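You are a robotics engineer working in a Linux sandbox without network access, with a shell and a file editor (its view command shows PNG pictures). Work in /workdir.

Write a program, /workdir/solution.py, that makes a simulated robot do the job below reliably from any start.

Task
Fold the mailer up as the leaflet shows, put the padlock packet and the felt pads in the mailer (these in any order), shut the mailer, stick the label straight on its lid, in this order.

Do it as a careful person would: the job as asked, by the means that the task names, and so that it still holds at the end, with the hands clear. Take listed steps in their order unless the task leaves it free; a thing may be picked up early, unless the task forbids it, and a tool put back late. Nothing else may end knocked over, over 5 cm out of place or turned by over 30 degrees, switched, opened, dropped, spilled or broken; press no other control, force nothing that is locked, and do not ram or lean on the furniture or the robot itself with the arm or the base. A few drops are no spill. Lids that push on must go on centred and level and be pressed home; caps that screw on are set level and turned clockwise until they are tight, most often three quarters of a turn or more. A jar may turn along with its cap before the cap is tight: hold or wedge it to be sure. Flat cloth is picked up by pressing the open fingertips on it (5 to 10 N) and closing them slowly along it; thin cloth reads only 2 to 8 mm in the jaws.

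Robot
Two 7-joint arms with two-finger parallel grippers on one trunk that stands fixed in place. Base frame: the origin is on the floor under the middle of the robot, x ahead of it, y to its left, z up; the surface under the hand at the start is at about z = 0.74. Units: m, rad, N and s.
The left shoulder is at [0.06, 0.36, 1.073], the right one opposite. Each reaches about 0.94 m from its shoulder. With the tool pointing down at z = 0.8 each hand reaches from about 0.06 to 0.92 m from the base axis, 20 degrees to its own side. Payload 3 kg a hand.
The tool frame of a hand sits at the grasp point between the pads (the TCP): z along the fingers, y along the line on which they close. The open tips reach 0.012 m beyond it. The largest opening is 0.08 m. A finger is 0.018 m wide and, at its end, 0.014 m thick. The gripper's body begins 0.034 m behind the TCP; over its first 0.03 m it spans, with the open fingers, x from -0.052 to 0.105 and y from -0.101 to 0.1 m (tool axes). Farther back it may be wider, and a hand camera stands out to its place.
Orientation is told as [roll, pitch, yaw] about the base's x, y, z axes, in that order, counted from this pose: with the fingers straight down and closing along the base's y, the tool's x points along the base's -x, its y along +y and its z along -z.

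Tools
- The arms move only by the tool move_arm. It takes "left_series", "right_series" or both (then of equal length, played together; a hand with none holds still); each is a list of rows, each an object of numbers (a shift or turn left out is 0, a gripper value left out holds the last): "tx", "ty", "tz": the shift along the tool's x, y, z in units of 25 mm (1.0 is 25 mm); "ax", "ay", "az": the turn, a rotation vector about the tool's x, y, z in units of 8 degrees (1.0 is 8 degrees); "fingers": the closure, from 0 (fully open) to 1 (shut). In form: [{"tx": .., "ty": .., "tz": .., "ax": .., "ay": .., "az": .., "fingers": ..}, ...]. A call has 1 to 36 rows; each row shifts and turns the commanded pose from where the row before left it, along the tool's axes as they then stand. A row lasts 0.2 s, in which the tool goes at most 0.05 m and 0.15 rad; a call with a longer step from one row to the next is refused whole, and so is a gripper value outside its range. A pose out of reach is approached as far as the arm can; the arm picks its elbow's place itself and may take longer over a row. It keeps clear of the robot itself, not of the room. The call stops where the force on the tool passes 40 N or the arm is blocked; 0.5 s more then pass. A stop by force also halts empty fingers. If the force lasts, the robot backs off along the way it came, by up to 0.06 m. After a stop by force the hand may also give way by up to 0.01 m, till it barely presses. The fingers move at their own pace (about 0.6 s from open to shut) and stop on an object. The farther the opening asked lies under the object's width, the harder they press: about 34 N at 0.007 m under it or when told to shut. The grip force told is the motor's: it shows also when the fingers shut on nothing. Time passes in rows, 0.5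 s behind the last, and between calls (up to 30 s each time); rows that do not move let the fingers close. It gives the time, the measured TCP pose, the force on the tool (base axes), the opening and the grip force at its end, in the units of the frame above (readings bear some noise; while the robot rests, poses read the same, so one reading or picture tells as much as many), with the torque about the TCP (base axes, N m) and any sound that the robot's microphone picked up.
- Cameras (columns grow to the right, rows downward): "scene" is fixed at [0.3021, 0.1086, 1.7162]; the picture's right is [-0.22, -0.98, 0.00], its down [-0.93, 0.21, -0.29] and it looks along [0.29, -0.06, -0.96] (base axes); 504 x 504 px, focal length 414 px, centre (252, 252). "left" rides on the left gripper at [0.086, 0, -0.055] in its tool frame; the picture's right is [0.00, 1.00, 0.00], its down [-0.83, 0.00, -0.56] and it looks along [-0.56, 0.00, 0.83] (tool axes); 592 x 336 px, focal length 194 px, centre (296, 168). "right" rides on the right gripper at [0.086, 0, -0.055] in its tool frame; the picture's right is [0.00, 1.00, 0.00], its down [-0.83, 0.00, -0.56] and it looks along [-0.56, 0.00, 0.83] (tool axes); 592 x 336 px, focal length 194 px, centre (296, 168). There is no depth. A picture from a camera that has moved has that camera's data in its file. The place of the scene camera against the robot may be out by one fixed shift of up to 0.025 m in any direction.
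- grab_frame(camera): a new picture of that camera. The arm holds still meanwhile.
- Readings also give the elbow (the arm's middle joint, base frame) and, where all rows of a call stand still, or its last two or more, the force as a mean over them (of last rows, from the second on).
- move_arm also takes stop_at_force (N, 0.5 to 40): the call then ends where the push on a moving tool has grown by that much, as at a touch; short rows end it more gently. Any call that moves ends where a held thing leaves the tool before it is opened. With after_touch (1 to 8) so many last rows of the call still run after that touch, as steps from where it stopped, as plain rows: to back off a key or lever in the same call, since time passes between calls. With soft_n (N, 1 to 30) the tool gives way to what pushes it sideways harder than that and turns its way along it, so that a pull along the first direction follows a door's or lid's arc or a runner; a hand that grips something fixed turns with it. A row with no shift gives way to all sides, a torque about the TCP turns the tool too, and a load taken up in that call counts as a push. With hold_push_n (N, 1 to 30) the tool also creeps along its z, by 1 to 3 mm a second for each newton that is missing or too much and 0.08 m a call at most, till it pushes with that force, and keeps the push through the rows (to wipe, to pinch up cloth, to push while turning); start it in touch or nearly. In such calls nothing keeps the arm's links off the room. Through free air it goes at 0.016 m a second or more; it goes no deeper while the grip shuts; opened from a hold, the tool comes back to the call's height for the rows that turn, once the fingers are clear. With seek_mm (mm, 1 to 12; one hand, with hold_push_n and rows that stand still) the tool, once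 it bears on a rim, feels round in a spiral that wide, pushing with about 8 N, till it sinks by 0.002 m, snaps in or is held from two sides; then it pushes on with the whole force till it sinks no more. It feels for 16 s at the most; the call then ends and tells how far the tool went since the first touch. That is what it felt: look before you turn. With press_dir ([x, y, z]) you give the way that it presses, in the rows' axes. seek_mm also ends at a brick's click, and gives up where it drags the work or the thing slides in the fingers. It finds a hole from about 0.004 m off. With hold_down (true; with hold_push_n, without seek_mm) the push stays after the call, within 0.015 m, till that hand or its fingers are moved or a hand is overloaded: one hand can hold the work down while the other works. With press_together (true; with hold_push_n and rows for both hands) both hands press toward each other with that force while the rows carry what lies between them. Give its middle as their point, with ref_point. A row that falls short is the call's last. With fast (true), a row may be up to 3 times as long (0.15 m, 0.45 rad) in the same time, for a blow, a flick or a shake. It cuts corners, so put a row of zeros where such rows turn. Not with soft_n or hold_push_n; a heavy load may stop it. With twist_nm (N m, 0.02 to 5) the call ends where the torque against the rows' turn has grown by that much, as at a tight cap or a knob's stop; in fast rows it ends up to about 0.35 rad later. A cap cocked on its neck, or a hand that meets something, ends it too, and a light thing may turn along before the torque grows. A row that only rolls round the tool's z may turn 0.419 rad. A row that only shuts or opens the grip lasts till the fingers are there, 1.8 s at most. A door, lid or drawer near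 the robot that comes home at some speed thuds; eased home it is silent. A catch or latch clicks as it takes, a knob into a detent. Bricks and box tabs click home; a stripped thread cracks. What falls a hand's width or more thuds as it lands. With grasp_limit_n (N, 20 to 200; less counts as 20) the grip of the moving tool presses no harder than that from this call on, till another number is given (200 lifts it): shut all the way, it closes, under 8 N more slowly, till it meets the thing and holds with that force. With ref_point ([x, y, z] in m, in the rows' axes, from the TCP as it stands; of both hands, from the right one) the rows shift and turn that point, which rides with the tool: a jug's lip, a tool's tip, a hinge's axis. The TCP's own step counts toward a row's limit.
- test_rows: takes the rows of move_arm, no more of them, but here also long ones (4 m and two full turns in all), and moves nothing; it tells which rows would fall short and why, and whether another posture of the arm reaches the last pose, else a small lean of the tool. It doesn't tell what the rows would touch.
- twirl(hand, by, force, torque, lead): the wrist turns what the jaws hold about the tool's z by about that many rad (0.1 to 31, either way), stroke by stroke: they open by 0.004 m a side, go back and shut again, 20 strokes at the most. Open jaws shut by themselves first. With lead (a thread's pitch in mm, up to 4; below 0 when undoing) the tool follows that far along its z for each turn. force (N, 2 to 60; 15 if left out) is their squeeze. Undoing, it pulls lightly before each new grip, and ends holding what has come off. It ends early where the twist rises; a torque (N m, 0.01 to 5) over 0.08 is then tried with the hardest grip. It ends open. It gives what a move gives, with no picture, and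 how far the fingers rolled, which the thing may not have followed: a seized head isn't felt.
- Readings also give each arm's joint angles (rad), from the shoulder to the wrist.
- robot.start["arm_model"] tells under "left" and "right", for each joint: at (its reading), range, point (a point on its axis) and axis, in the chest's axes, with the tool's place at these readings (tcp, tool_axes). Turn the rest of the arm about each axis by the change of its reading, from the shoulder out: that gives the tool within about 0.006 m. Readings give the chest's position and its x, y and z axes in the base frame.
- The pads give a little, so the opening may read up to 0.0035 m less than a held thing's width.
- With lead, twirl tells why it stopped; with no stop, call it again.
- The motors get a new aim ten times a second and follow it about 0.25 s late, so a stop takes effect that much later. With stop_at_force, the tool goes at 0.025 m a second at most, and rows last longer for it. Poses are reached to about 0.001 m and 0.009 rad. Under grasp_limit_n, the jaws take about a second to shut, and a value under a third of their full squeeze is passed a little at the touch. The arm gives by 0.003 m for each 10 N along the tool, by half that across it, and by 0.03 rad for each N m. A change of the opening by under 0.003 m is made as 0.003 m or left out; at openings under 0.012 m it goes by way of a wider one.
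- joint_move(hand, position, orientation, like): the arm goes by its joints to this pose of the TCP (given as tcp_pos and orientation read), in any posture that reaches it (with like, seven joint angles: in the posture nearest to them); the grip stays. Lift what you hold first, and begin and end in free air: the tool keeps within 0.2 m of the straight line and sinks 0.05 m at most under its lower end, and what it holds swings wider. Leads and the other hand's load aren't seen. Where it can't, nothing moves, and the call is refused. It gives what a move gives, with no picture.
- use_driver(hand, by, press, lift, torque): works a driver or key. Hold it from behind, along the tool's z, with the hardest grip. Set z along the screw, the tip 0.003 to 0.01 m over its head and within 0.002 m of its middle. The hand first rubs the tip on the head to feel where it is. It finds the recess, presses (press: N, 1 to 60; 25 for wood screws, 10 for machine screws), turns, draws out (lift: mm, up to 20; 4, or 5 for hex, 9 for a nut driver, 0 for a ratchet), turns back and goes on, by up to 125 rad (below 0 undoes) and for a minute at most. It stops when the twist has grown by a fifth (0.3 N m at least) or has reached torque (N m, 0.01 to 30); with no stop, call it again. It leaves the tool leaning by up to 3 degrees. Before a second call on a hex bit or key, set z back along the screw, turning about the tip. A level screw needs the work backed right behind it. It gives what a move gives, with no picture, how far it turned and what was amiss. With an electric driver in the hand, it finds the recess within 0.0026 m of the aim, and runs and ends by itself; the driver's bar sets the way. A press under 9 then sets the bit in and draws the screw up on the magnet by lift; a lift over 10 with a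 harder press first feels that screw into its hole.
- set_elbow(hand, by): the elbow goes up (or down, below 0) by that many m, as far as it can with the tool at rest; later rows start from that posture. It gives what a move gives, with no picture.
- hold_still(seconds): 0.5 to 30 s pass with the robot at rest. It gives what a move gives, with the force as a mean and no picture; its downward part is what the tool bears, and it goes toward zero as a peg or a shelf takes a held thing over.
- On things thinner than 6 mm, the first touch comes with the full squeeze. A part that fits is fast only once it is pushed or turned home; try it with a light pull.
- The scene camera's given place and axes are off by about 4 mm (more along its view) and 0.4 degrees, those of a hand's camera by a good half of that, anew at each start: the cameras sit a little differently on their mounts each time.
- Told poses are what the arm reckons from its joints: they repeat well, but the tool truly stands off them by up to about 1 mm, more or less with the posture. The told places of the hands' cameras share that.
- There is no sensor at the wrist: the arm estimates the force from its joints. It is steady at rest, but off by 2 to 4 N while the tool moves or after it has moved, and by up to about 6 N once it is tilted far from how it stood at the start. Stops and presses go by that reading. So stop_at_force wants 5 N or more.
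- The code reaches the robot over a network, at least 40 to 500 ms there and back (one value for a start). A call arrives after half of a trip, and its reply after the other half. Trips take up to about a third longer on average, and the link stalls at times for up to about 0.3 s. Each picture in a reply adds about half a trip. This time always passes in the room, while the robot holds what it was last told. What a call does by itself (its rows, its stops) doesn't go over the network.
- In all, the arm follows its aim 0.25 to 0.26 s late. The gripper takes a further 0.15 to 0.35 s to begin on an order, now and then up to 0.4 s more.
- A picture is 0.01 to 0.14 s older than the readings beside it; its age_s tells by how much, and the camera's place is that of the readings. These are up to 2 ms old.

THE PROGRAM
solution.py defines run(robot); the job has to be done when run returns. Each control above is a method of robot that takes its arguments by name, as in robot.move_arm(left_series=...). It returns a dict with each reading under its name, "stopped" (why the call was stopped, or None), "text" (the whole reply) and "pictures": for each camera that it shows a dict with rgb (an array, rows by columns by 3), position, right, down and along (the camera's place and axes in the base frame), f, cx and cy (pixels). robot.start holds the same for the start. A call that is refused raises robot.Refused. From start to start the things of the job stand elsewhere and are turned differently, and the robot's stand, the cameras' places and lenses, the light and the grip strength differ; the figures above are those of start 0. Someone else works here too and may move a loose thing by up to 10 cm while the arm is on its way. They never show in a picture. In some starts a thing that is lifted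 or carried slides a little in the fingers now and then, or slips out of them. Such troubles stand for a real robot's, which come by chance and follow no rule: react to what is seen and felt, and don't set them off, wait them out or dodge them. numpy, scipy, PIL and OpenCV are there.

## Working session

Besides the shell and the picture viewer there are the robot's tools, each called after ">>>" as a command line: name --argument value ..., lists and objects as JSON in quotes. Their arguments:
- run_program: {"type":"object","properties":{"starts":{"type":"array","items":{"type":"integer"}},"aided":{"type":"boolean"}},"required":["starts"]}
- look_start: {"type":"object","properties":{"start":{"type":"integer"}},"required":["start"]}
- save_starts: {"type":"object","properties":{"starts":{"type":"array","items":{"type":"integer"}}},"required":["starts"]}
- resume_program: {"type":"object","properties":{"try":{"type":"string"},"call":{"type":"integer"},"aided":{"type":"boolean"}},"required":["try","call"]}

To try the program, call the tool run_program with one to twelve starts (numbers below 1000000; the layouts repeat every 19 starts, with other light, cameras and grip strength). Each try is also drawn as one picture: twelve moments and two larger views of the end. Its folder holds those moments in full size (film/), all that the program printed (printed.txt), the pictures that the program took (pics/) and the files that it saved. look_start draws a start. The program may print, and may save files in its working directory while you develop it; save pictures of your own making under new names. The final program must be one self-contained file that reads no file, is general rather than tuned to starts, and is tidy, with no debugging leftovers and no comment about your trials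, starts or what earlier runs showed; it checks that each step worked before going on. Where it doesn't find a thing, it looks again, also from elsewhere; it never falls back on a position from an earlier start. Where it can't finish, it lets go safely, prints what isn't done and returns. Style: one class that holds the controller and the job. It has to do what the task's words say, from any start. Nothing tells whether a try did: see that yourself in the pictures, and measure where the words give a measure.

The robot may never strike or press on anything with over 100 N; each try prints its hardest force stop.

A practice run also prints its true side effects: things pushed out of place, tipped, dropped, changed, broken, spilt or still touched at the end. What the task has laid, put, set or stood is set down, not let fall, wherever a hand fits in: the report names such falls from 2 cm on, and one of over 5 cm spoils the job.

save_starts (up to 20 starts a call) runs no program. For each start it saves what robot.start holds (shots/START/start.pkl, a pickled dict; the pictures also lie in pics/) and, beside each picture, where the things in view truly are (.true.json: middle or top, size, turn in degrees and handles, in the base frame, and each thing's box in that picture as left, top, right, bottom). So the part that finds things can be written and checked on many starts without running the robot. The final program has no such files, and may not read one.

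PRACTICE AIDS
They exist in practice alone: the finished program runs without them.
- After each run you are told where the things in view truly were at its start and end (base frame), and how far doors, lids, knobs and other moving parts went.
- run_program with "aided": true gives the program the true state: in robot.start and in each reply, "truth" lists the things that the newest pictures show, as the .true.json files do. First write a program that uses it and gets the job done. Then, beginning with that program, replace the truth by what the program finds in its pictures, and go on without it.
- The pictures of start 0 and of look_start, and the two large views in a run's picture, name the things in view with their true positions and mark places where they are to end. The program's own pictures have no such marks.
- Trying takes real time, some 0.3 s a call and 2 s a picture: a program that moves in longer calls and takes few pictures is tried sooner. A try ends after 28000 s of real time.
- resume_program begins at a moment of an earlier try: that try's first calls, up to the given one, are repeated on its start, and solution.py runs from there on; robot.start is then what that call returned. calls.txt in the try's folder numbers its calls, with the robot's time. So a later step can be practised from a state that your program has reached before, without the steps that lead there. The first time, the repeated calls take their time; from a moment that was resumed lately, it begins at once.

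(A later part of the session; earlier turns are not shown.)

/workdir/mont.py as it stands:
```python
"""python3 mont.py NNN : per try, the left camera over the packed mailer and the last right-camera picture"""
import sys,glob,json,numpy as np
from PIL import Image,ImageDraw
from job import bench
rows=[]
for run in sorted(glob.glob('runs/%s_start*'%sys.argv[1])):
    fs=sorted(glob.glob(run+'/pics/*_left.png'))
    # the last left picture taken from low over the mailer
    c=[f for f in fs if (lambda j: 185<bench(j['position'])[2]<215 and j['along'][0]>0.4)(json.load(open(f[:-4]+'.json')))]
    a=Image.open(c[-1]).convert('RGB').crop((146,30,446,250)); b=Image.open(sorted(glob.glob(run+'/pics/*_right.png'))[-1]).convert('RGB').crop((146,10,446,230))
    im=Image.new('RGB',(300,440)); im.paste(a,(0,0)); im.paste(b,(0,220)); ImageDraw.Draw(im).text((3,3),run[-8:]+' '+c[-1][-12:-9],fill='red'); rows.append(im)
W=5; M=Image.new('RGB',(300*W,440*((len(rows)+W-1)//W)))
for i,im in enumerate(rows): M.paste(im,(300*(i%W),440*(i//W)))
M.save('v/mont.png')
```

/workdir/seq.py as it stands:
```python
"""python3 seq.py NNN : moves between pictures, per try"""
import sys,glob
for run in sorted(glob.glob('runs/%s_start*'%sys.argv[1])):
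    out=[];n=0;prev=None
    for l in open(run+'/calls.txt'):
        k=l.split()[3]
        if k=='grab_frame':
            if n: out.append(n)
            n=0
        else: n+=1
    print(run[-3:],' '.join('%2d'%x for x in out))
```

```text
truly, parts that move: mailer left lid wing turns from 90 (shut) to 0 (open) degrees: 0 at the start, 0 to 159.5 on the way, 90.5 at the end; mailer left back ear turns from 90 (shut) to 0 (open) degrees: 0 at the start, -5.6 to 147.8 on the way, 89.5 at the end; mailer right back ear turns from 90 (shut) to 0 (open) degrees: 0 at the start, -5.6 to 158.9 on the way, 89.5 at the end; mailer right lid wing turns from 90 (shut) to 0 (open) degrees: 0 at the start, 0 to 158.4 on the way, 89.8 at the end; mailer left inner wall turns from 90 (shut) to 0 (open) degrees: 0 at the start, 0 to 111.1 on the way, 87.5 at the end; mailer left wall top turns from 90 (shut) to 0 (open) degrees: 0 at the start, 0 to 99.2 on the way, 91.9 at the end; mailer left outer wall turns from 90 (shut) to 0 (open) degrees: -0 at the start, -0 to 90.4 on the way, 89.6 at the end; mailer right wall top turns from 90 (shut) to 0 (open) degrees: 0 at the start, -0.1 to 98.9 on the way, 93.4 at the end
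The mailer is folded, packed, shut and labelled.

start 315: the program ran to its end; ended at 728 s after 322 calls; force stops 0; side effects: none; picture: runs/065_start315/film.png
truly, at the start (base frame, m): mailer middle [0.471, -0.02, 0.741], turned -94.0 degrees; padlock packet middle [0.522, 0.407, 0.765], turned -151.0 degrees; mailer inside top [0.475, -0.02, 0.743], turned -94.0 degrees; felt pads middle [0.564, 0.316, 0.763], turned -160.0 degrees; address label middle [0.605, -0.343, 0.815], turned -97.0 degrees; mailer right back ear middle [0.551, -0.147, 0.741], turned to 0.0 degrees (shut 90.0, open 0.0); mailer right wall top middle [0.458, -0.184, 0.741], turned to 0.0 degrees (shut 90.0, open 0.0); mailer right outer wall middle [0.461, -0.149, 0.741], turned to -0.0 degrees (shut 90.0, open 0.0); mailer right inner wall middle [0.456, -0.218, 0.741], turned to 0.0 degrees (shut 90.0, open 0.0); order board middle [0.543, 0.362, 0.747], turned -155.0 degrees; mailer left inner wall middle [0.485, 0.179, 0.741], turned to 0.0 degrees (shut 90.0, open 0.0); mailer right lid wing middle [0.642, -0.143, 0.741], turned to 0.0 degrees (shut 90.0, open 0.0); mailer left wall top middle [0.483, 0.145, 0.741], turned to 0.0 degrees (shut 90.0, open 0.0); mailer right front ear middle [0.373, -0.134, 0.741], turned to -0.0 degrees (shut 90.0, open 0.0); label feeder middle [0.645, -0.348, 0.777], turned -97.0 degrees; mailer back wall middle [0.561, -0.026, 0.741], turned to -0.0 degrees (shut 90.0, open 0.0)
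truly, at the end (base frame, m): address label middle [0.456, -0.029, 0.804], turned -91.0 degrees; mailer lid middle [0.457, -0.01, 0.802], turned to 91.5 degrees (shut 90.0, open 0.0); mailer right wall top middle [0.456, -0.105, 0.804], turned to 92.6 degrees (shut 90.0, open 0.0); mailer back wall middle [0.515, -0.01, 0.773], turned to 90.8 degrees (shut 90.0, open 0.0); mailer right lid wing middle [0.457, -0.097, 0.779], turned to 89.5 degrees (shut 90.0, open 0.0); mailer right inner wall middle [0.456, -0.101, 0.773], turned to 86.7 degrees (shut 90.0, open 0.0); mailer right outer wall middle [0.456, -0.108, 0.773], turned to 89.6 degrees (shut 90.0, open 0.0); mailer left wall top middle [0.456, 0.086, 0.804], turned to 91.7 degrees (shut 90.0, open 0.0); mailer tuck flap middle [0.4, -0.01, 0.772], turned to 88.1 degrees (shut 90.0, open 0.0); mailer front wall middle [0.397, -0.01, 0.773], turned to 89.3 degrees (shut 90.0, open 0.0); mailer right front ear middle [0.423, -0.105, 0.772], turned to 89.5 degrees (shut 90.0, open 0.0); mailer left lid wing middle [0.457, 0.077, 0.779], turned to 90.9 degrees (shut 90.0, open 0.0); mailer left inner wall middle [0.456, 0.082, 0.773], turned to 87.6 degrees (shut 90.0, open 0.0); mailer left outer wall middle [0.456, 0.089, 0.773], turned to 89.6 degrees (shut 90.0, open 0.0); mailer left front ear middle [0.423, 0.085, 0.772], turned to 89.5 degrees (shut 90.0, open 0.0); order board middle [0.543, 0.362, 0.747], turned -155.0 degrees
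truly, parts that move: mailer right back ear turns from 90 (shut) to 0 (open) degrees: 0 at the start, -6.6 to 157.8 on the way, 89.5 at the end; mailer right wall top turns from 90 (shut) to 0 (open) degrees: 0 at the start, 0 to 99.5 on the way, 92.6 at the end; mailer right outer wall turns from 90 (shut) to 0 (open) degrees: -0 at the start, -0 to 90.4 on the way, 89.6 at the end; mailer right inner wall turns from 90 (shut) to 0 (open) degrees: 0 at the start, 0 to 110.2 on the way, 86.7 at the end; mailer left inner wall turns from 90 (shut) to 0 (open) degrees: 0 at the start, 0 to 109.7 on the way, 87.6 at the end; mailer right lid wing turns from 90 (shut) to 0 (open) degrees: 0 at the start, 0 to 158.2 on the way, 89.5 at the end; mailer left wall top turns from 90 (shut) to 0 (open) degrees: 0 at the start, 0 to 99.2 on the way, 91.7 at the end; mailer right front ear turns from 90 (shut) to 0 (open) degrees: -0 at the start, -59.3 to 151.5 on the way, 89.5 at the end
The mailer is folded, packed, shut and labelled.

start 317: the program ran to its end; ended at 714 s after 321 calls; force stops 0; side effects: none; picture: runs/065_start317/film.png
truly, at the start (base frame, m): mailer middle [0.431, -0.013, 0.741], turned -106.0 degrees; padlock packet middle [0.626, 0.302, 0.765], turned 82.0 degrees; mailer inside top [0.435, -0.014, 0.743], turned -106.0 degrees; felt pads middle [0.528, 0.323, 0.763], turned 73.0 degrees; address label middle [0.554, -0.355, 0.815], turned -61.0 degrees; mailer left inner wall middle [0.484, 0.179, 0.741], turned to 0.0 degrees (shut 90.0, open 0.0); order board middle [0.577, 0.313, 0.747], turned 78.0 degrees; mailer left wall top middle [0.475, 0.146, 0.741], turned to 0.0 degrees (shut 90.0, open 0.0);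 mailer left outer wall middle [0.466, 0.112, 0.741], turned to -0.0 degrees (shut 90.0, open 0.0); mailer left front ear middle [0.377, 0.127, 0.741], turned to -0.0 degrees (shut 90.0, open 0.0); mailer left back ear middle [0.549, 0.08, 0.741], turned to 0.0 degrees (shut 90.0, open 0.0); mailer right lid wing middle [0.575, -0.168, 0.741], turned to 0.0 degrees (shut 90.0, open 0.0); label feeder middle [0.59, -0.335, 0.777], turned -61.0 degrees; mailer right back ear middle [0.484, -0.154, 0.741], turned to 0.0 degrees (shut 90.0, open 0.0); mailer lid middle [0.604, -0.061, 0.741], turned to -0.0 degrees (shut 90.0, open 0.0); mailer left lid wing middle [0.634, 0.045, 0.741], turned to 0.0 degrees (shut 90.0, open 0.0)
truly, at the end (base frame, m): address label middle [0.447, -0.042, 0.804], turned -90.0 degrees; mailer lid middle [0.448, -0.022, 0.802], turned to 91.4 degrees (shut 90.0, open 0.0); mailer right wall top middle [0.449, -0.117, 0.804], turned to 93.1 degrees (shut 90.0, open 0.0); mailer back wall middle [0.506, -0.021, 0.773], turned to 90.9 degrees (shut 90.0, open 0.0); mailer right lid wing middle [0.449, -0.109, 0.779], turned to 91.2 degrees (shut 90.0, open 0.0); mailer right inner wall middle [0.449, -0.114, 0.773], turned to 86.3 degrees (shut 90.0, open 0.0); mailer left wall top middle [0.446, 0.073, 0.804], turned to 91.8 degrees (shut 90.0, open 0.0); mailer right outer wall middle [0.449, -0.121, 0.773], turned to 89.6 degrees (shut 90.0, open 0.0); mailer tuck flap middle [0.391, -0.023, 0.772], turned to 88.2 degrees (shut 90.0, open 0.0); mailer front wall middle [0.388, -0.023, 0.773], turned to 89.4 degrees (shut 90.0, open 0.0); mailer right front ear middle [0.416, -0.118, 0.772], turned to 89.5 degrees (shut 90.0, open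 0.0); mailer left lid wing middle [0.447, 0.065, 0.779], turned to 89.3 degrees (shut 90.0, open 0.0); mailer left inner wall middle [0.446, 0.069, 0.773], turned to 87.5 degrees (shut 90.0, open 0.0); mailer left outer wall middle [0.446, 0.076, 0.773], turned to 89.6 degrees (shut 90.0, open 0.0); mailer left front ear middle [0.413, 0.072, 0.772], turned to 89.5 degrees (shut 90.0, open 0.0); order board middle [0.577, 0.313, 0.747], turned 78.0 degrees
truly, parts that move: mailer left inner wall turns from 90 (shut) to 0 (open) degrees: 0 at the start, 0 to 99.7 on the way, 87.5 at the end; mailer left wall top turns from 90 (shut) to 0 (open) degrees: 0 at the start, 0 to 99.1 on the way, 91.8 at the end; mailer left outer wall turns from 90 (shut) to 0 (open) degrees: -0 at the start, -0 to 90.4 on the way, 89.6 at the end; mailer left front ear turns from 90 (shut) to 0 (open) degrees: -0 at the start, -59 to 150.7 on the way, 89.5 at the end; mailer left back ear turns from 90 (shut) to 0 (open) degrees: 0 at the start, -5.9 to 147.4 on the way, 89.5 at the end; mailer right lid wing turns from 90 (shut) to 0 (open) degrees: 0 at the start, 0 to 161.5 on the way, 91.2 at the end; mailer right back ear turns from 90 (shut) to 0 (open) degrees: 0 at the start, -5.9 to 160 on the way, 89.5 at the end; mailer lid turns from 90 (shut) to 0 (open) degrees: -0 at the start, -89.3 to 91.4 on the way, 91.4 at the end
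The mailer is folded, packed, shut and labelled.

start 318: the program ran to its end; ended at 659 s after 316 calls; force stops 0; side effects: none; picture: runs/065_start318/film.png
truly, at the start (base frame, m): mailer middle [0.485, -0.03, 0.741], turned -91.0 degrees; padlock packet middle [0.571, 0.37, 0.765], turned -161.0 degrees; mailer inside top [0.489, -0.03, 0.743], turned -91.0 degrees; felt pads middle [0.597, 0.274, 0.763], turned -170.0 degrees; address label middle [0.606, -0.434, 0.815], turned -88.0 degrees; mailer right inner wall middle [0.48, -0.229, 0.741], turned to 0.0 degrees (shut 90.0, open 0.0); mailer right back ear middle [0.571, -0.153, 0.741], turned to 0.0 degrees (shut 90.0, open 0.0); mailer right wall top middle [0.481, -0.195, 0.741], turned to 0.0 degrees (shut 90.0, open 0.0); mailer right outer wall middle [0.482, -0.16, 0.741], turned to -0.0 degrees (shut 90.0, open 0.0); mailer right lid wing middle [0.662, -0.145, 0.741], turned to 0.0 degrees (shut 90.0, open 0.0); label feeder middle [0.646, -0.432, 0.777], turned -88.0 degrees; mailer right front ear middle [0.393, -0.149, 0.741], turned to -0.0 degrees (shut 90.0, open 0.0); mailer back wall middle [0.576, -0.032, 0.741], turned to -0.0 degrees (shut 90.0, open 0.0); order board middle [0.584, 0.322, 0.747], turned -165.0 degrees; mailer left inner wall middle [0.49, 0.169, 0.741], turned to 0.0 degrees (shut 90.0, open 0.0); mailer lid middle [0.664, -0.034, 0.741], turned to -0.0 degrees (shut 90.0, open 0.0)
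truly, at the end (base frame, m): address label middle [0.449, -0.068, 0.804], turned -91.0 degrees; mailer lid middle [0.45, -0.049, 0.802], turned to 91.4 degrees (shut 90.0, open 0.0); mailer right wall top middle [0.448, -0.144, 0.804], turned to 92.7 degrees (shut 90.0, open 0.0); mailer back wall middle [0.507, -0.049, 0.773], turned to 90.9 degrees (shut 90.0, open 0.0); mailer right lid wing middle [0.449, -0.136, 0.779], turned to 89.4 degrees (shut 90.0, open 0.0); mailer right inner wall middle [0.448, -0.14, 0.773], turned to 86.6 degrees (shut 90.0, open 0.0); mailer left wall top middle [0.449, 0.047, 0.804], turned to 91.7 degrees (shut 90.0, open 0.0); mailer right outer wall middle [0.448, -0.147, 0.773], turned to 89.6 degrees (shut 90.0, open 0.0); mailer tuck flap middle [0.393, -0.048, 0.772], turned to 88.2 degrees (shut 90.0, open 0.0); mailer front wall middle [0.39, -0.048, 0.773], turned to 89.4 degrees (shut 90.0, open 0.0); mailer right front ear middle [0.415, -0.143, 0.772], turned to 89.5 degrees (shut 90.0, open 0.0); mailer left lid wing middle [0.45, 0.038, 0.779], turned to 90.4 degrees (shut 90.0, open 0.0); mailer left inner wall middle [0.449, 0.043, 0.773], turned to 87.6 degrees (shut 90.0, open 0.0); mailer left outer wall middle [0.449, 0.05, 0.773], turned to 89.6 degrees (shut 90.0, open 0.0); mailer left front ear middle [0.416, 0.047, 0.772], turned to 89.5 degrees (shut 90.0, open 0.0); order board middle [0.584, 0.322, 0.747], turned -165.0 degrees
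truly, parts that move: mailer right inner wall turns from 90 (shut) to 0 (open) degrees: 0 at the start, 0 to 111.2 on the way, 86.6 at the end; mailer right back ear turns from 90 (shut) to 0 (open) degrees: 0 at the start, -6.1 to 158.4 on the way, 89.5 at the end; mailer right wall top turns from 90 (shut) to 0 (open) degrees: 0 at the start, 0 to 99.2 on the way, 92.7 at the end; mailer right outer wall turns from 90 (shut) to 0 (open) degrees: -0 at the start, -0 to 90.4 on the way, 89.6 at the end; mailer right lid wing turns from 90 (shut) to 0 (open) degrees: 0 at the start, 0 to 159 on the way, 89.4 at the end; mailer right front ear turns from 90 (shut) to 0 (open) degrees: -0 at the start, -59.1 to 152.4 on the way, 89.5 at the end; mailer back wall turns from 90 (shut) to 0 (open) degrees: -0 at the start, -0 to 137.8 on the way, 90.9 at the end; mailer left inner wall turns from 90 (shut) to 0 (open) degrees: 0 at the start, 0 to 110.4 on the way, 87.6 at the end
The mailer is folded, packed, shut and labelled.

start 320: the program ran to its end; ended at 671 s after 314 calls; force stops 0; side effects: none; picture: runs/065_start320/film.png
truly, at the start (base frame, m): mailer middle [0.41, -0.054, 0.741], turned -102.0 degrees; padlock packet middle [0.535, 0.275, 0.765], turned 84.0 degrees; mailer inside top [0.414, -0.055, 0.743], turned -102.0 degrees; felt pads middle [0.437, 0.293, 0.763], turned 75.0 degrees; address label middle [0.557, -0.362, 0.815], turned -120.0 degrees; mailer left inner wall middle [0.452, 0.14, 0.741], turned to 0.0 degrees (shut 90.0, open 0.0); mailer left wall top middle [0.445, 0.107, 0.741], turned to 0.0 degrees (shut 90.0, open 0.0); order board middle [0.486, 0.284, 0.747], turned 80.0 degrees; mailer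 left outer wall middle [0.438, 0.073, 0.741], turned to -0.0 degrees (shut 90.0, open 0.0); mailer left back ear middle [0.523, 0.045, 0.741], turned to 0.0 degrees (shut 90.0, open 0.0); mailer right back ear middle [0.472, -0.192, 0.741], turned to 0.0 degrees (shut 90.0, open 0.0); mailer right lid wing middle [0.563, -0.2, 0.741], turned to 0.0 degrees (shut 90.0, open 0.0); label feeder middle [0.592, -0.382, 0.777], turned -120.0 degrees; mailer right wall top middle [0.375, -0.215, 0.741], turned to 0.0 degrees (shut 90.0, open 0.0); mailer right inner wall middle [0.368, -0.249, 0.741], turned to 0.0 degrees (shut 90.0, open 0.0); mailer right outer wall middle [0.383, -0.181, 0.741], turned to -0.0 degrees (shut 90.0, open 0.0)
truly, at the end (base frame, m): address label middle [0.45, -0.07, 0.804], turned -90.0 degrees; mailer lid middle [0.451, -0.048, 0.802], turned to 91.5 degrees (shut 90.0, open 0.0); mailer right wall top middle [0.451, -0.144, 0.804], turned to 93.2 degrees (shut 90.0, open 0.0); mailer back wall middle [0.509, -0.048, 0.773], turned to 90.8 degrees (shut 90.0, open 0.0); mailer right lid wing middle [0.452, -0.136, 0.779], turned to 89.4 degrees (shut 90.0, open 0.0); mailer right inner wall middle [0.451, -0.14, 0.773], turned to 86.2 degrees (shut 90.0, open 0.0); mailer left wall top middle [0.451, 0.047, 0.804], turned to 91.4 degrees (shut 90.0, open 0.0); mailer right outer wall middle [0.451, -0.147, 0.773], turned to 89.6 degrees (shut 90.0, open 0.0); mailer tuck flap middle [0.395, -0.048, 0.772], turned to 88.1 degrees (shut 90.0, open 0.0); mailer front wall middle [0.391, -0.048, 0.773], turned to 89.3 degrees (shut 90.0, open 0.0); mailer right front ear middle [0.418, -0.143, 0.772], turned to 89.5 degrees (shut 90.0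, open 0.0); mailer left lid wing middle [0.452, 0.039, 0.779], turned to 90.3 degrees (shut 90.0, open 0.0); mailer left inner wall middle [0.451, 0.043, 0.773], turned to 88.0 degrees (shut 90.0, open 0.0); mailer left outer wall middle [0.451, 0.05, 0.773], turned to 89.6 degrees (shut 90.0, open 0.0); mailer left front ear middle [0.418, 0.047, 0.772], turned to 89.5 degrees (shut 90.0, open 0.0); order board middle [0.486, 0.284, 0.747], turned 80.0 degrees
truly, parts that move: mailer left inner wall turns from 90 (shut) to 0 (open) degrees: 0 at the start, 0 to 109.9 on the way, 88 at the end; mailer left wall top turns from 90 (shut) to 0 (open) degrees: 0 at the start, 0 to 99.3 on the way, 91.4 at the end; mailer left outer wall turns from 90 (shut) to 0 (open) degrees: -0 at the start, -0 to 90.4 on the way, 89.6 at the end; mailer left back ear turns from 90 (shut) to 0 (open) degrees: 0 at the start, -5.6 to 146.9 on the way, 89.5 at the end; mailer right back ear turns from 90 (shut) to 0 (open) degrees: 0 at the start, -5.6 to 159.7 on the way, 89.5 at the end; mailer right lid wing turns from 90 (shut) to 0 (open) degrees: 0 at the start, 0 to 158.7 on the way, 89.4 at the end; mailer right wall top turns from 90 (shut) to 0 (open) degrees: 0 at the start, 0 to 99.2 on the way, 93.2 at the end; mailer right inner wall turns from 90 (shut) to 0 (open) degrees: 0 at the start, 0 to 110.2 on the way, 86.2 at the end
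The mailer is folded, packed, shut and labelled.

start 321: the program ran to its end; ended at 763 s after 317 calls; force stops 0; side effects: none; picture: runs/065_start321/film.png
truly, at the start (base frame, m): mailer middle [0.463, 0.022, 0.741], turned -99.0 degrees; padlock packet middle [0.748, 0.363, 0.765], turned 82.0 degrees; mailer inside top [0.467, 0.022, 0.743], turned -99.0 degrees; felt pads middle [0.651, 0.384, 0.763], turned 73.0 degrees; address label middle [0.656, -0.292, 0.815], turned -62.0 degrees; mailer right lid wing middle [0.624, -0.114, 0.741], turned to 0.0 degrees (shut 90.0, open 0.0); label feeder middle [0.692, -0.273, 0.777], turned -62.0 degrees; mailer right back ear middle [0.533, -0.111, 0.741], turned to 0.0 degrees (shut 90.0, open 0.0); mailer lid middle [0.641, -0.005, 0.741], turned to -0.0 degrees (shut 90.0, open 0.0); mailer tuck flap middle [0.725, -0.018, 0.741], turned to -0.0 degrees (shut 90.0, open 0.0); mailer back wall middle [0.553, 0.008, 0.741], turned to -0.0 degrees (shut 90.0, open 0.0); mailer right outer wall middle [0.443, -0.106, 0.741], turned to -0.0 degrees (shut 90.0, open 0.0); mailer right wall top middle [0.438, -0.141, 0.741], turned to 0.0 degrees (shut 90.0, open 0.0); mailer right inner wall middle [0.433, -0.175, 0.741], turned to 0.0 degrees (shut 90.0, open 0.0); mailer left inner wall middle [0.493, 0.219, 0.741], turned to 0.0 degrees (shut 90.0, open 0.0); mailer left wall top middle [0.488, 0.185, 0.741], turned to 0.0 degrees (shut 90.0, open 0.0)
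truly, at the end (base frame, m): address label middle [0.454, -0.022, 0.804], turned -90.0 degrees; mailer lid middle [0.454, -0.001, 0.802], turned to 91.4 degrees (shut 90.0, open 0.0); mailer right wall top middle [0.453, -0.096, 0.804], turned to 92.7 degrees (shut 90.0, open 0.0); mailer back wall middle [0.512, -0.001, 0.773], turned to 90.9 degrees (shut 90.0, open 0.0); mailer right lid wing middle [0.454, -0.088, 0.779], turned to 90.4 degrees (shut 90.0, open 0.0); mailer right inner wall middle [0.453, -0.092, 0.773], turned to 86.7 degrees (shut 90.0, open 0.0); mailer left wall top middle [0.454, 0.094, 0.804], turned to 91.6 degrees (shut 90.0, open 0.0); mailer tuck flap middle [0.397, -0.001, 0.772], turned to 88.2 degrees (shut 90.0, open 0.0); mailer right outer wall middle [0.453, -0.099, 0.773], turned to 89.6 degrees (shut 90.0, open 0.0); mailer front wall middle [0.394, -0.001, 0.773], turned to 89.3 degrees (shut 90.0, open 0.0); mailer right front ear middle [0.42, -0.096, 0.772], turned to 89.5 degrees (shut 90.0, open 0.0); mailer left lid wing middle [0.454, 0.086, 0.779], turned to 90.3 degrees (shut 90.0, open 0.0); mailer left inner wall middle [0.454, 0.091, 0.773], turned to 87.7 degrees (shut 90.0, open 0.0); mailer left outer wall middle [0.454, 0.098, 0.773], turned to 89.6 degrees (shut 90.0, open 0.0); mailer left front ear middle [0.42, 0.094, 0.772], turned to 89.5 degrees (shut 90.0, open 0.0); order board middle [0.7, 0.374, 0.747], turned 78.0 degrees
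truly, parts that move: mailer right lid wing turns from 90 (shut) to 0 (open) degrees: 0 at the start, 0 to 159.5 on the way, 90.4 at the end; mailer right back ear turns from 90 (shut) to 0 (open) degrees: 0 at the start, -7.1 to 160.4 on the way, 89.5 at the end; mailer lid turns from 90 (shut) to 0 (open) degrees: -0 at the start, -90.2 to 91.4 on the way, 91.4 at the end; mailer tuck flap turns from 90 (shut) to 0 (open) degrees: -0 at the start, -1.3 to 113.7 on the way, 88.2 at the end; mailer back wall turns from 90 (shut) to 0 (open) degrees: -0 at the start, -0 to 138.3 on the way, 90.9 at the end; mailer right outer wall turns from 90 (shut) to 0 (open) degrees: -0 at the start, -0 to 90.4 on the way, 89.6 at the end; mailer right wall top turns from 90 (shut) to 0 (open) degrees: 0 at the start, -0.1 to 99.1 on the way, 92.7 at the end; mailer right inner wall turns from 90 (shut) to 0 (open) degrees: 0 at the start, 0 to 109.5 on the way, 86.7 at the end
The mailer is folded, packed, shut and labelled.

start 322: the program ran to its end; ended at 801 s after 381 calls; force stops 1, the hardest at 40 N; side effects: none; picture: runs/065_start322/film.png
truly, at the start (base frame, m): mailer middle [0.45, 0.028, 0.741], turned -94.0 degrees; padlock packet middle [0.638, 0.342, 0.765], turned 91.0 degrees; mailer inside top [0.454, 0.027, 0.743], turned -94.0 degrees; felt pads middle [0.538, 0.348, 0.763], turned 82.0 degrees; address label middle [0.572, -0.342, 0.815], turned -115.0 degrees; order board middle [0.588, 0.345, 0.747], turned 87.0 degrees; mailer right lid wing middle [0.622, -0.096, 0.741], turned to 0.0 degrees (shut 90.0, open 0.0); mailer right back ear middle [0.53, -0.1, 0.741], turned to 0.0 degrees (shut 90.0, open 0.0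); mailer left inner wall middle [0.465, 0.226, 0.741], turned to 0.0 degrees (shut 90.0, open 0.0); mailer left wall top middle [0.463, 0.192, 0.741], turned to 0.0 degrees (shut 90.0, open 0.0); mailer lid middle [0.629, 0.014, 0.741], turned to -0.0 degrees (shut 90.0, open 0.0); mailer back wall middle [0.541, 0.021, 0.741], turned to -0.0 degrees (shut 90.0, open 0.0); mailer right outer wall middle [0.441, -0.102, 0.741], turned to -0.0 degrees (shut 90.0, open 0.0); mailer right wall top middle [0.438, -0.137, 0.741], turned to 0.0 degrees (shut 90.0, open 0.0); mailer tuck flap middle [0.714, 0.008, 0.741], turned to -0.0 degrees (shut 90.0, open 0.0); mailer left outer wall middle [0.46, 0.157, 0.741], turned to -0.0 degrees (shut 90.0, open 0.0)
truly, at the end (base frame, m): address label middle [0.448, -0.023, 0.804], turned -90.0 degrees; mailer lid middle [0.447, -0.002, 0.802], turned to 91.5 degrees (shut 90.0, open 0.0); mailer right wall top middle [0.446, -0.097, 0.804], turned to 92.9 degrees (shut 90.0, open 0.0); mailer back wall middle [0.505, -0.002, 0.773], turned to 90.8 degrees (shut 90.0, open 0.0); mailer right lid wing middle [0.447, -0.089, 0.779], turned to 90.0 degrees (shut 90.0, open 0.0); mailer right inner wall middle [0.446, -0.094, 0.773], turned to 86.5 degrees (shut 90.0, open 0.0); mailer left wall top middle [0.446, 0.093, 0.804], turned to 91.5 degrees (shut 90.0, open 0.0); mailer right outer wall middle [0.446, -0.101, 0.773], turned to 89.6 degrees (shut 90.0, open 0.0); mailer tuck flap middle [0.39, -0.002, 0.772], turned to 88.1 degrees (shut 90.0, open 0.0); mailer front wall middle [0.387, -0.002, 0.773], turned to 89.4 degrees (shut 90.0, open 0.0); mailer right front ear middle [0.413, -0.097, 0.772], turned to 89.5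 degrees (shut 90.0, open 0.0); mailer left lid wing middle [0.447, 0.085, 0.779], turned to 90.3 degrees (shut 90.0, open 0.0); mailer left inner wall middle [0.446, 0.089, 0.773], turned to 87.9 degrees (shut 90.0, open 0.0); mailer left outer wall middle [0.446, 0.096, 0.773], turned to 89.6 degrees (shut 90.0, open 0.0); mailer left front ear middle [0.413, 0.093, 0.772], turned to 89.5 degrees (shut 90.0, open 0.0); order board middle [0.588, 0.345, 0.747], turned 87.0 degrees
truly, parts that move: mailer right lid wing turns from 90 (shut) to 0 (open) degrees: 0 at the start, 0 to 159.7 on the way, 90 at the end; mailer right back ear turns from 90 (shut) to 0 (open) degrees: 0 at the start, -7 to 159.8 on the way, 89.5 at the end; mailer left inner wall turns from 90 (shut) to 0 (open) degrees: 0 at the start, 0 to 109.7 on the way, 87.9 at the end; mailer left wall top turns from 90 (shut) to 0 (open) degrees: 0 at the start, 0 to 99.1 on the way, 91.5 at the end; mailer lid turns from 90 (shut) to 0 (open) degrees: -0 at the start, -89.4 to 91.5 on the way, 91.5 at the end; mailer back wall turns from 90 (shut) to 0 (open) degrees: -0 at the start, -0 to 138.2 on the way, 90.8 at the end; mailer right outer wall turns from 90 (shut) to 0 (open) degrees: -0 at the start, -0 to 90.4 on the way, 89.6 at the end; mailer right wall top turns from 90 (shut) to 0 (open) degrees: 0 at the start, 0 to 99.2 on the way, 92.9 at the end
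The mailer is folded, packed, shut and labelled.

start 1007: the program ran to its end; ended at 797 s after 345 calls; force stops 0; side effects: none; picture: runs/065_start1007/film.png
truly, at the start (base frame, m): mailer middle [0.5, 0.056, 0.741], turned -118.0 degrees; padlock packet middle [0.691, 0.295, 0.765], turned -19.0 degrees; mailer inside top [0.503, 0.054, 0.743], turned -118.0 degrees; felt pads middle [0.729, 0.387, 0.763], turned -28.0 degrees; address label middle [0.631, -0.257, 0.815], turned -68.0 degrees; label feeder middle [0.668, -0.242, 0.777], turned -68.0 degrees; mailer right lid wing middle [0.607, -0.126, 0.741], turned to 0.0 degrees (shut 90.0, open 0.0); mailer lid middle [0.658, -0.028, 0.741], turned to -0.0 degrees (shut 90.0, open 0.0); mailer right back ear middle [0.522, -0.093, 0.741], turned to 0.0 degrees (shut 90.0, open 0.0); mailer back wall middle [0.58, 0.014, 0.741], turned to -0.0 degrees (shut 90.0, open 0.0); mailer tuck flap middle [0.734, -0.068, 0.741], turned to -0.0 degrees (shut 90.0, open 0.0); mailer right outer wall middle [0.439, -0.059, 0.741], turned to -0.0 degrees (shut 90.0, open 0.0); mailer right wall top middle [0.422, -0.09, 0.741], turned to 0.0 degrees (shut 90.0, open 0.0); mailer left lid wing middle [0.71, 0.069, 0.741], turned to 0.0 degrees (shut 90.0, open 0.0); mailer right inner wall middle [0.406, -0.12, 0.741], turned to 0.0 degrees (shut 90.0, open 0.0); mailer left back ear middle [0.635, 0.121, 0.741], turned to 0.0 degrees (shut 90.0, open 0.0)
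truly, at the end (base frame, m): address label middle [0.456, -0.023, 0.804], turned -90.0 degrees; mailer lid middle [0.457, -0.001, 0.802], turned to 91.5 degrees (shut 90.0, open 0.0); mailer right wall top middle [0.456, -0.096, 0.804], turned to 93.5 degrees (shut 90.0, open 0.0); mailer back wall middle [0.515, -0.001, 0.773], turned to 90.8 degrees (shut 90.0, open 0.0); mailer right lid wing middle [0.457, -0.088, 0.779], turned to 90.6 degrees (shut 90.0, open 0.0); mailer right inner wall middle [0.456, -0.092, 0.773], turned to 85.8 degrees (shut 90.0, open 0.0); mailer left wall top middle [0.456, 0.094, 0.804], turned to 91.7 degrees (shut 90.0, open 0.0); mailer right outer wall middle [0.456, -0.099, 0.773], turned to 89.6 degrees (shut 90.0, open 0.0); mailer tuck flap middle [0.4, -0.001, 0.772], turned to 88.1 degrees (shut 90.0, open 0.0); mailer front wall middle [0.397, -0.001, 0.773], turned to 89.5 degrees (shut 90.0, open 0.0); mailer right front ear middle [0.423, -0.096, 0.772], turned to 89.5 degrees (shut 90.0, open 0.0); mailer left lid wing middle [0.457, 0.086, 0.779], turned to 90.0 degrees (shut 90.0, open 0.0); mailer left inner wall middle [0.456, 0.091, 0.773], turned to 87.7 degrees (shut 90.0, open 0.0); mailer left outer wall middle [0.456, 0.098, 0.773], turned to 89.6 degrees (shut 90.0, open 0.0); mailer left front ear middle [0.423, 0.094, 0.772], turned to 89.5 degrees (shut 90.0, open 0.0); label feeder middle [0.667, -0.243, 0.777], turned -68.0 degrees
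truly, parts that move: mailer right lid wing turns from 90 (shut) to 0 (open) degrees: 0 at the start, 0 to 160.3 on the way, 90.6 at the end; mailer lid turns from 90 (shut) to 0 (open) degrees: -0 at the start, -87.9 to 91.5 on the way, 91.5 at the end; mailer right back ear turns from 90 (shut) to 0 (open) degrees: 0 at the start, -8.3 to 158.5 on the way, 89.5 at the end; mailer back wall turns from 90 (shut) to 0 (open) degrees: -0 at the start, -0 to 138.9 on the way, 90.8 at the end; mailer tuck flap turns from 90 (shut) to 0 (open) degrees: -0 at the start, -1.3 to 113.9 on the way, 88.1 at the end; mailer right outer wall turns from 90 (shut) to 0 (open) degrees: -0 at the start, -0 to 90.4 on the way, 89.6 at the end; mailer right wall top turns from 90 (shut) to 0 (open) degrees: 0 at the start, 0 to 99.2 on the way, 93.5 at the end; mailer left lid wing turns from 90 (shut) to 0 (open) degrees: 0 at the start, 0 to 158.7 on the way, 90 at the end
The mailer is folded, packed, shut and labelled.

start 1015: the program ran to its end; ended at 674 s after 316 calls; force stops 0; side effects: none; picture: runs/065_start1015/film.png
truly, at the start (base frame, m): mailer middle [0.366, -0.046, 0.741], turned -103.0 degrees; padlock packet middle [0.405, 0.326, 0.765], turned -123.0 degrees; mailer inside top [0.37, -0.047, 0.743], turned -103.0 degrees; felt pads middle [0.485, 0.266, 0.763], turned -132.0 degrees; address label middle [0.494, -0.344, 0.815], turned -94.0 degrees; order board middle [0.445, 0.296, 0.747], turned -127.0 degrees; mailer right lid wing middle [0.516, -0.195, 0.741], turned to 0.0 degrees (shut 90.0, open 0.0); label feeder middle [0.534, -0.346, 0.777], turned -94.0 degrees; mailer left inner wall middle [0.412, 0.148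, 0.741], turned to 0.0 degrees (shut 90.0, open 0.0); mailer lid middle [0.541, -0.088, 0.741], turned to -0.0 degrees (shut 90.0, open 0.0); mailer right back ear middle [0.425, -0.185, 0.741], turned to 0.0 degrees (shut 90.0, open 0.0); mailer tuck flap middle [0.624, -0.107, 0.741], turned to -0.0 degrees (shut 90.0, open 0.0); mailer left wall top middle [0.404, 0.114, 0.741], turned to 0.0 degrees (shut 90.0, open 0.0); mailer back wall middle [0.454, -0.067, 0.741], turned to -0.0 degrees (shut 90.0, open 0.0); mailer left outer wall middle [0.396, 0.08, 0.741], turned to -0.0 degrees (shut 90.0, open 0.0); mailer left back ear middle [0.481, 0.051, 0.741], turned to 0.0 degrees (shut 90.0, open 0.0)
truly, at the end (base frame, m): address label middle [0.405, -0.078, 0.804], turned -89.0 degrees; mailer lid middle [0.406, -0.057, 0.802], turned to 91.5 degrees (shut 90.0, open 0.0); mailer right wall top middle [0.405, -0.152, 0.804], turned to 92.8 degrees (shut 90.0, open 0.0); mailer back wall middle [0.464, -0.057, 0.773], turned to 90.9 degrees (shut 90.0, open 0.0); mailer right lid wing middle [0.406, -0.144, 0.779], turned to 89.6 degrees (shut 90.0, open 0.0); mailer right inner wall middle [0.405, -0.148, 0.773], turned to 86.6 degrees (shut 90.0, open 0.0); mailer left wall top middle [0.405, 0.038, 0.804], turned to 91.5 degrees (shut 90.0, open 0.0); mailer tuck flap middle [0.349, -0.057, 0.772], turned to 88.1 degrees (shut 90.0, open 0.0); mailer right outer wall middle [0.405, -0.156, 0.773], turned to 89.6 degrees (shut 90.0, open 0.0); mailer front wall middle [0.346, -0.057, 0.773], turned to 89.4 degrees (shut 90.0, open 0.0); mailer right front ear middle [0.372, -0.152, 0.772], turned to 89.5 degrees (shut 90.0, open 0.0); mailer left lid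 wing middle [0.406, 0.03, 0.779], turned to 89.5 degrees (shut 90.0, open 0.0); mailer left inner wall middle [0.405, 0.034, 0.773], turned to 87.8 degrees (shut 90.0, open 0.0); mailer left outer wall middle [0.405, 0.041, 0.773], turned to 89.6 degrees (shut 90.0, open 0.0); mailer left front ear middle [0.372, 0.038, 0.772], turned to 89.5 degrees (shut 90.0, open 0.0); order board middle [0.448, 0.298, 0.747], turned -125.0 degrees
truly, parts that move: mailer right lid wing turns from 90 (shut) to 0 (open) degrees: 0 at the start, -0.3 to 158.9 on the way, 89.6 at the end; mailer left inner wall turns from 90 (shut) to 0 (open) degrees: 0 at the start, 0 to 111.2 on the way, 87.8 at the end; mailer lid turns from 90 (shut) to 0 (open) degrees: -0 at the start, -89.7 to 91.5 on the way, 91.5 at the end; mailer right back ear turns from 90 (shut) to 0 (open) degrees: 0 at the start, -8.9 to 162.1 on the way, 89.5 at the end; mailer tuck flap turns from 90 (shut) to 0 (open) degrees: -0 at the start, -1.4 to 114.3 on the way, 88.1 at the end; mailer left wall top turns from 90 (shut) to 0 (open) degrees: 0 at the start, -0.1 to 99.2 on the way, 91.5 at the end; mailer back wall turns from 90 (shut) to 0 (open) degrees: -0 at the start, -0 to 139.2 on the way, 90.9 at the end; mailer left outer wall turns from 90 (shut) to 0 (open) degrees: -0 at the start, -0 to 90.4 on the way, 89.6 at the end
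The mailer is folded, packed, shut and labelled.

start 1016: the program ran to its end; ended at 803 s after 309 calls; force stops 0; side effects: none; picture: runs/065_start1016/film.png
truly, at the start (base frame, m): mailer middle [0.476, -0.071, 0.741], turned -58.0 degrees; padlock packet middle [0.472, 0.295, 0.765], turned -158.0 degrees; mailer inside top [0.479, -0.068, 0.743], turned -58.0 degrees; felt pads middle [0.502, 0.199, 0.763], turned -167.0 degrees; address label middle [0.54, -0.449, 0.815], turned -75.0 degrees; label feeder middle [0.579, -0.438, 0.777], turned -75.0 degrees; mailer right inner wall middle [0.582, -0.239, 0.741], turned to 0.0 degrees (shut 90.0, open 0.0); mailer right wall top middle [0.564, -0.21, 0.741], turned to 0.0 degrees (shut 90.0, open 0.0); mailer left lid wing middle [0.569, 0.119, 0.741], turned to 0.0 degrees (shut 90.0, open 0.0); mailer right outer wall middle [0.545, -0.18, 0.741], turned to -0.0 degrees (shut 90.0, open 0.0); mailer tuck flap middle [0.7, 0.071, 0.741], turned to -0.0 degrees (shut 90.0, open 0.0); mailer right front ear middle [0.465, -0.221, 0.741], turned to -0.0 degrees (shut 90.0, open 0.0); mailer right back ear middle [0.616, -0.125, 0.741], turned to 0.0 degrees (shut 90.0, open 0.0); mailer lid middle [0.628, 0.025, 0.741], turned to -0.0 degrees (shut 90.0, open 0.0); order board middle [0.487, 0.247, 0.747], turned -162.0 degrees; mailer left back ear middle [0.487, 0.08, 0.741], turned to 0.0 degrees (shut 90.0, open 0.0)
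truly, at the end (base frame, m): address label middle [0.445, -0.147, 0.804], turned -89.0 degrees; mailer lid middle [0.448, -0.123, 0.802], turned to 91.5 degrees (shut 90.0, open 0.0); mailer right wall top middle [0.449, -0.218, 0.804], turned to 92.7 degrees (shut 90.0, open 0.0); mailer back wall middle [0.506, -0.122, 0.773], turned to 90.8 degrees (shut 90.0, open 0.0); mailer right lid wing middle [0.45, -0.209, 0.779], turned to 90.4 degrees (shut 90.0, open 0.0); mailer right inner wall middle [0.449, -0.214, 0.773], turned to 86.6 degrees (shut 90.0, open 0.0); mailer left wall top middle [0.446, -0.027, 0.804], turned to 91.6 degrees (shut 90.0, open 0.0); mailer right outer wall middle [0.449, -0.221, 0.773], turned to 89.6 degrees (shut 90.0, open 0.0); mailer tuck flap middle [0.391, -0.123, 0.772], turned to 88.1 degrees (shut 90.0, open 0.0); mailer front wall middle [0.388, -0.123, 0.773], turned to 89.4 degrees (shut 90.0, open 0.0); mailer right front ear middle [0.416, -0.218, 0.772], turned to 89.5 degrees (shut 90.0, open 0.0); mailer left lid wing middle [0.447, -0.036, 0.779], turned to 91.9 degrees (shut 90.0, open 0.0); mailer left inner wall middle [0.446, -0.031, 0.773], turned to 87.8 degrees (shut 90.0, open 0.0); mailer left outer wall middle [0.446, -0.024, 0.773], turned to 89.6 degrees (shut 90.0, open 0.0); mailer left front ear middle [0.413, -0.028, 0.772], turned to 89.5 degrees (shut 90.0, open 0.0); order board middle [0.487, 0.247, 0.747], turned -162.0 degrees
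truly, parts that move: mailer right inner wall turns from 90 (shut) to 0 (open) degrees: 0 at the start, 0 to 110.8 on the way, 86.6 at the end; mailer right wall top turns from 90 (shut) to 0 (open) degrees: 0 at the start, -0.1 to 99.3 on the way, 92.7 at the end; mailer left lid wing turns from 90 (shut) to 0 (open) degrees: 0 at the start, 0 to 161.8 on the way, 91.9 at the end; mailer right outer wall turns from 90 (shut) to 0 (open) degrees: -0 at the start, -0 to 90.4 on the way, 89.6 at the end; mailer tuck flap turns from 90 (shut) to 0 (open) degrees: -0 at the start, -1.3 to 115.2 on the way, 88.1 at the end; mailer right front ear turns from 90 (shut) to 0 (open) degrees: -0 at the start, -59.1 to 153.6 on the way, 89.5 at the end; mailer right back ear turns from 90 (shut) to 0 (open) degrees: 0 at the start, -5.5 to 157.9 on the way, 89.5 at the end; mailer lid turns from 90 (shut) to 0 (open) degrees: -0 at the start, -88 to 91.5 on the way, 91.5 at the end
The mailer is folded, packed, shut and labelled.
```

```bash
cd /workdir && sed -i 's/^W=5; M/W=6; M/' mont.py && python3 mont.py 065; python3 seq.py 065; cmp solution.py runs/065_start322/solution.py && echo same
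```

```text
007  3  4  1  5  3 13  9 10 10 13 10  6  2 13  6  4 25  7 10  6 21  1  4  5  2  1  4  5  4  8  2  8 21  3  5  1  9  3 18
015  2  4  1  5  3 13  9 10 10 12 10  6  4 23  7 10  6 21  1  4  5  2  1  4  5  4  8  2  8 20  3  5  1 10  3 18
016  2  4  1  5  3 13  9 10 10 12 10  6  4 23  7 10  6 18  1  4  5  2  1  4  5  4  8  2  8 18  3  5  1 10  3 16
309  2  4  1  5  3 13  9 10 10 12 10  6  4 23  7 10  6 19  1  4  5  2  1  4  5  4  8  2  8 21  3  5  1 10  3 19
311  2  4  1  5  3 13  9 11 10 12 10  6  4 25  7 10  6 19  1  4  5  2  1  4  5  4  8  2  8 18  3  5  1 10  3 17
314  3  4  1  5  3 13  9 11 10 12 10  6  4 25  7 10  6 19  1  4  4  2  1  6  1  4  5  2  1  4  5  4  8  2  8 18  3  5  1 10  3 17
315  4  4  1  5  3 13  9 11 10 12 10  6  4 25  7 10  6 21  1  4  5  2  1  4  5  4  8  2  8 20  3  5  1 10  3 19
317  3  4  1  5  3 13  9 10 10 12 10  6  4 23  7 10  6 21  1  4  5  2  1  4  5  4  8  2  8 25  3  5  1 10  3 17
318  2  4  1  5  3 13  9 10 10 12 10  6  4 25  7 10  6 19  1  4  5  2  1  4  5  4  8  2  8 21  3  5  1 10  3 17
320  2  4  1  5  3 13  9 10 10 12 10  6  4 23  7 10  6 19  1  4  5  2  1  4  5  4  8  2  8 21  3  5  1 10  3 17
321  3  4  1  5  3 13  9 10 10 12 10  6  4 23  7 10  6 21  1  4  5  2  1  4  5  4  8  2  8 19  3  5  1 11  3 18
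322  2  4  1  5  3 13  9 10 10 12 10  6  4 24  7 10  6 25  1  6  1  7  1  4  5  2  1  4  4  2  2  8  1  4  5  3 10  8  2  8 19  3  5  1 10  3 19
same
```

View /workdir/v/mont.png

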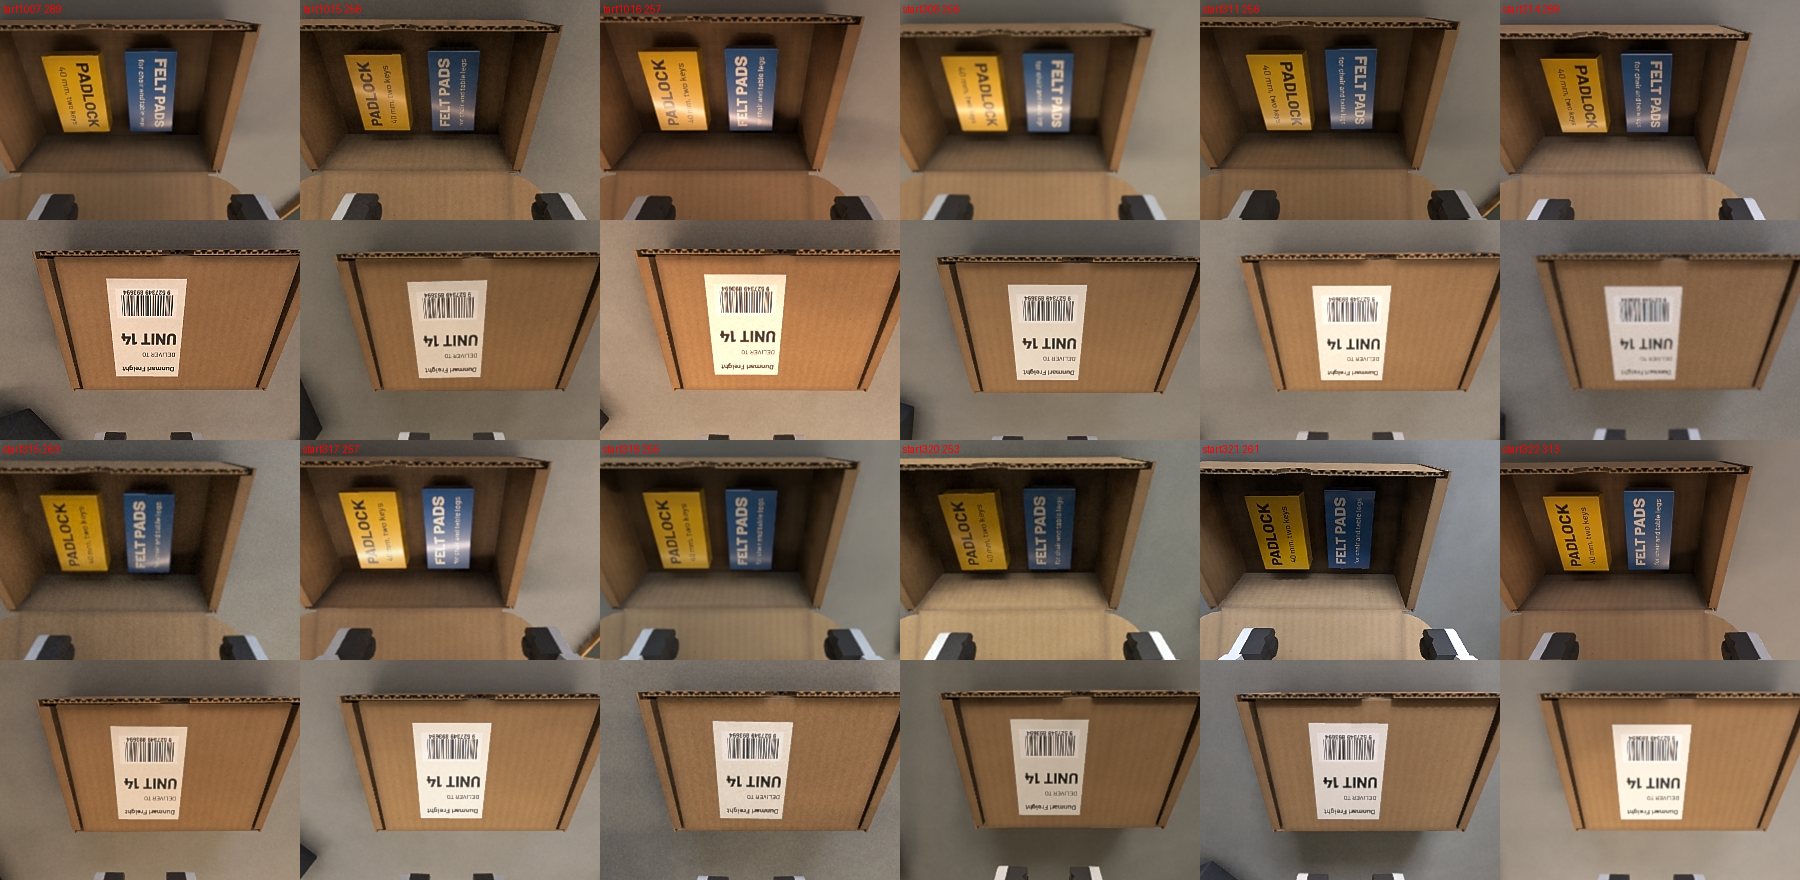

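```bash
cd /workdir && python3 - <<'E'
import glob,json
from PIL import Image,ImageDraw
from job import bench
def pics(run,a,b,cam='left'): return [f for f in sorted(glob.glob('runs/065_start%d/pics/*_%s.png'%(run,cam))) if a<=int(f.split('/')[-1][:3])<=b]
fs=pics(322,225,316)+pics(314,222,275)+pics(1007,95,150)
W=7; M=Image.new('RGB',(266*W,151*((len(fs)+W-1)//W)))
for i,f in enumerate(fs):
    im=Image.open(f).convert('RGB').resize((266,151)); ImageDraw.Draw(im).text((3,3),f.split('/')[1][9:]+' '+f.split('/')[-1][:3],fill='red'); M.paste(im,(266*(i%W),151*(i//W)))
M.save('v/a.png')
E
```

```text
(no output)
```

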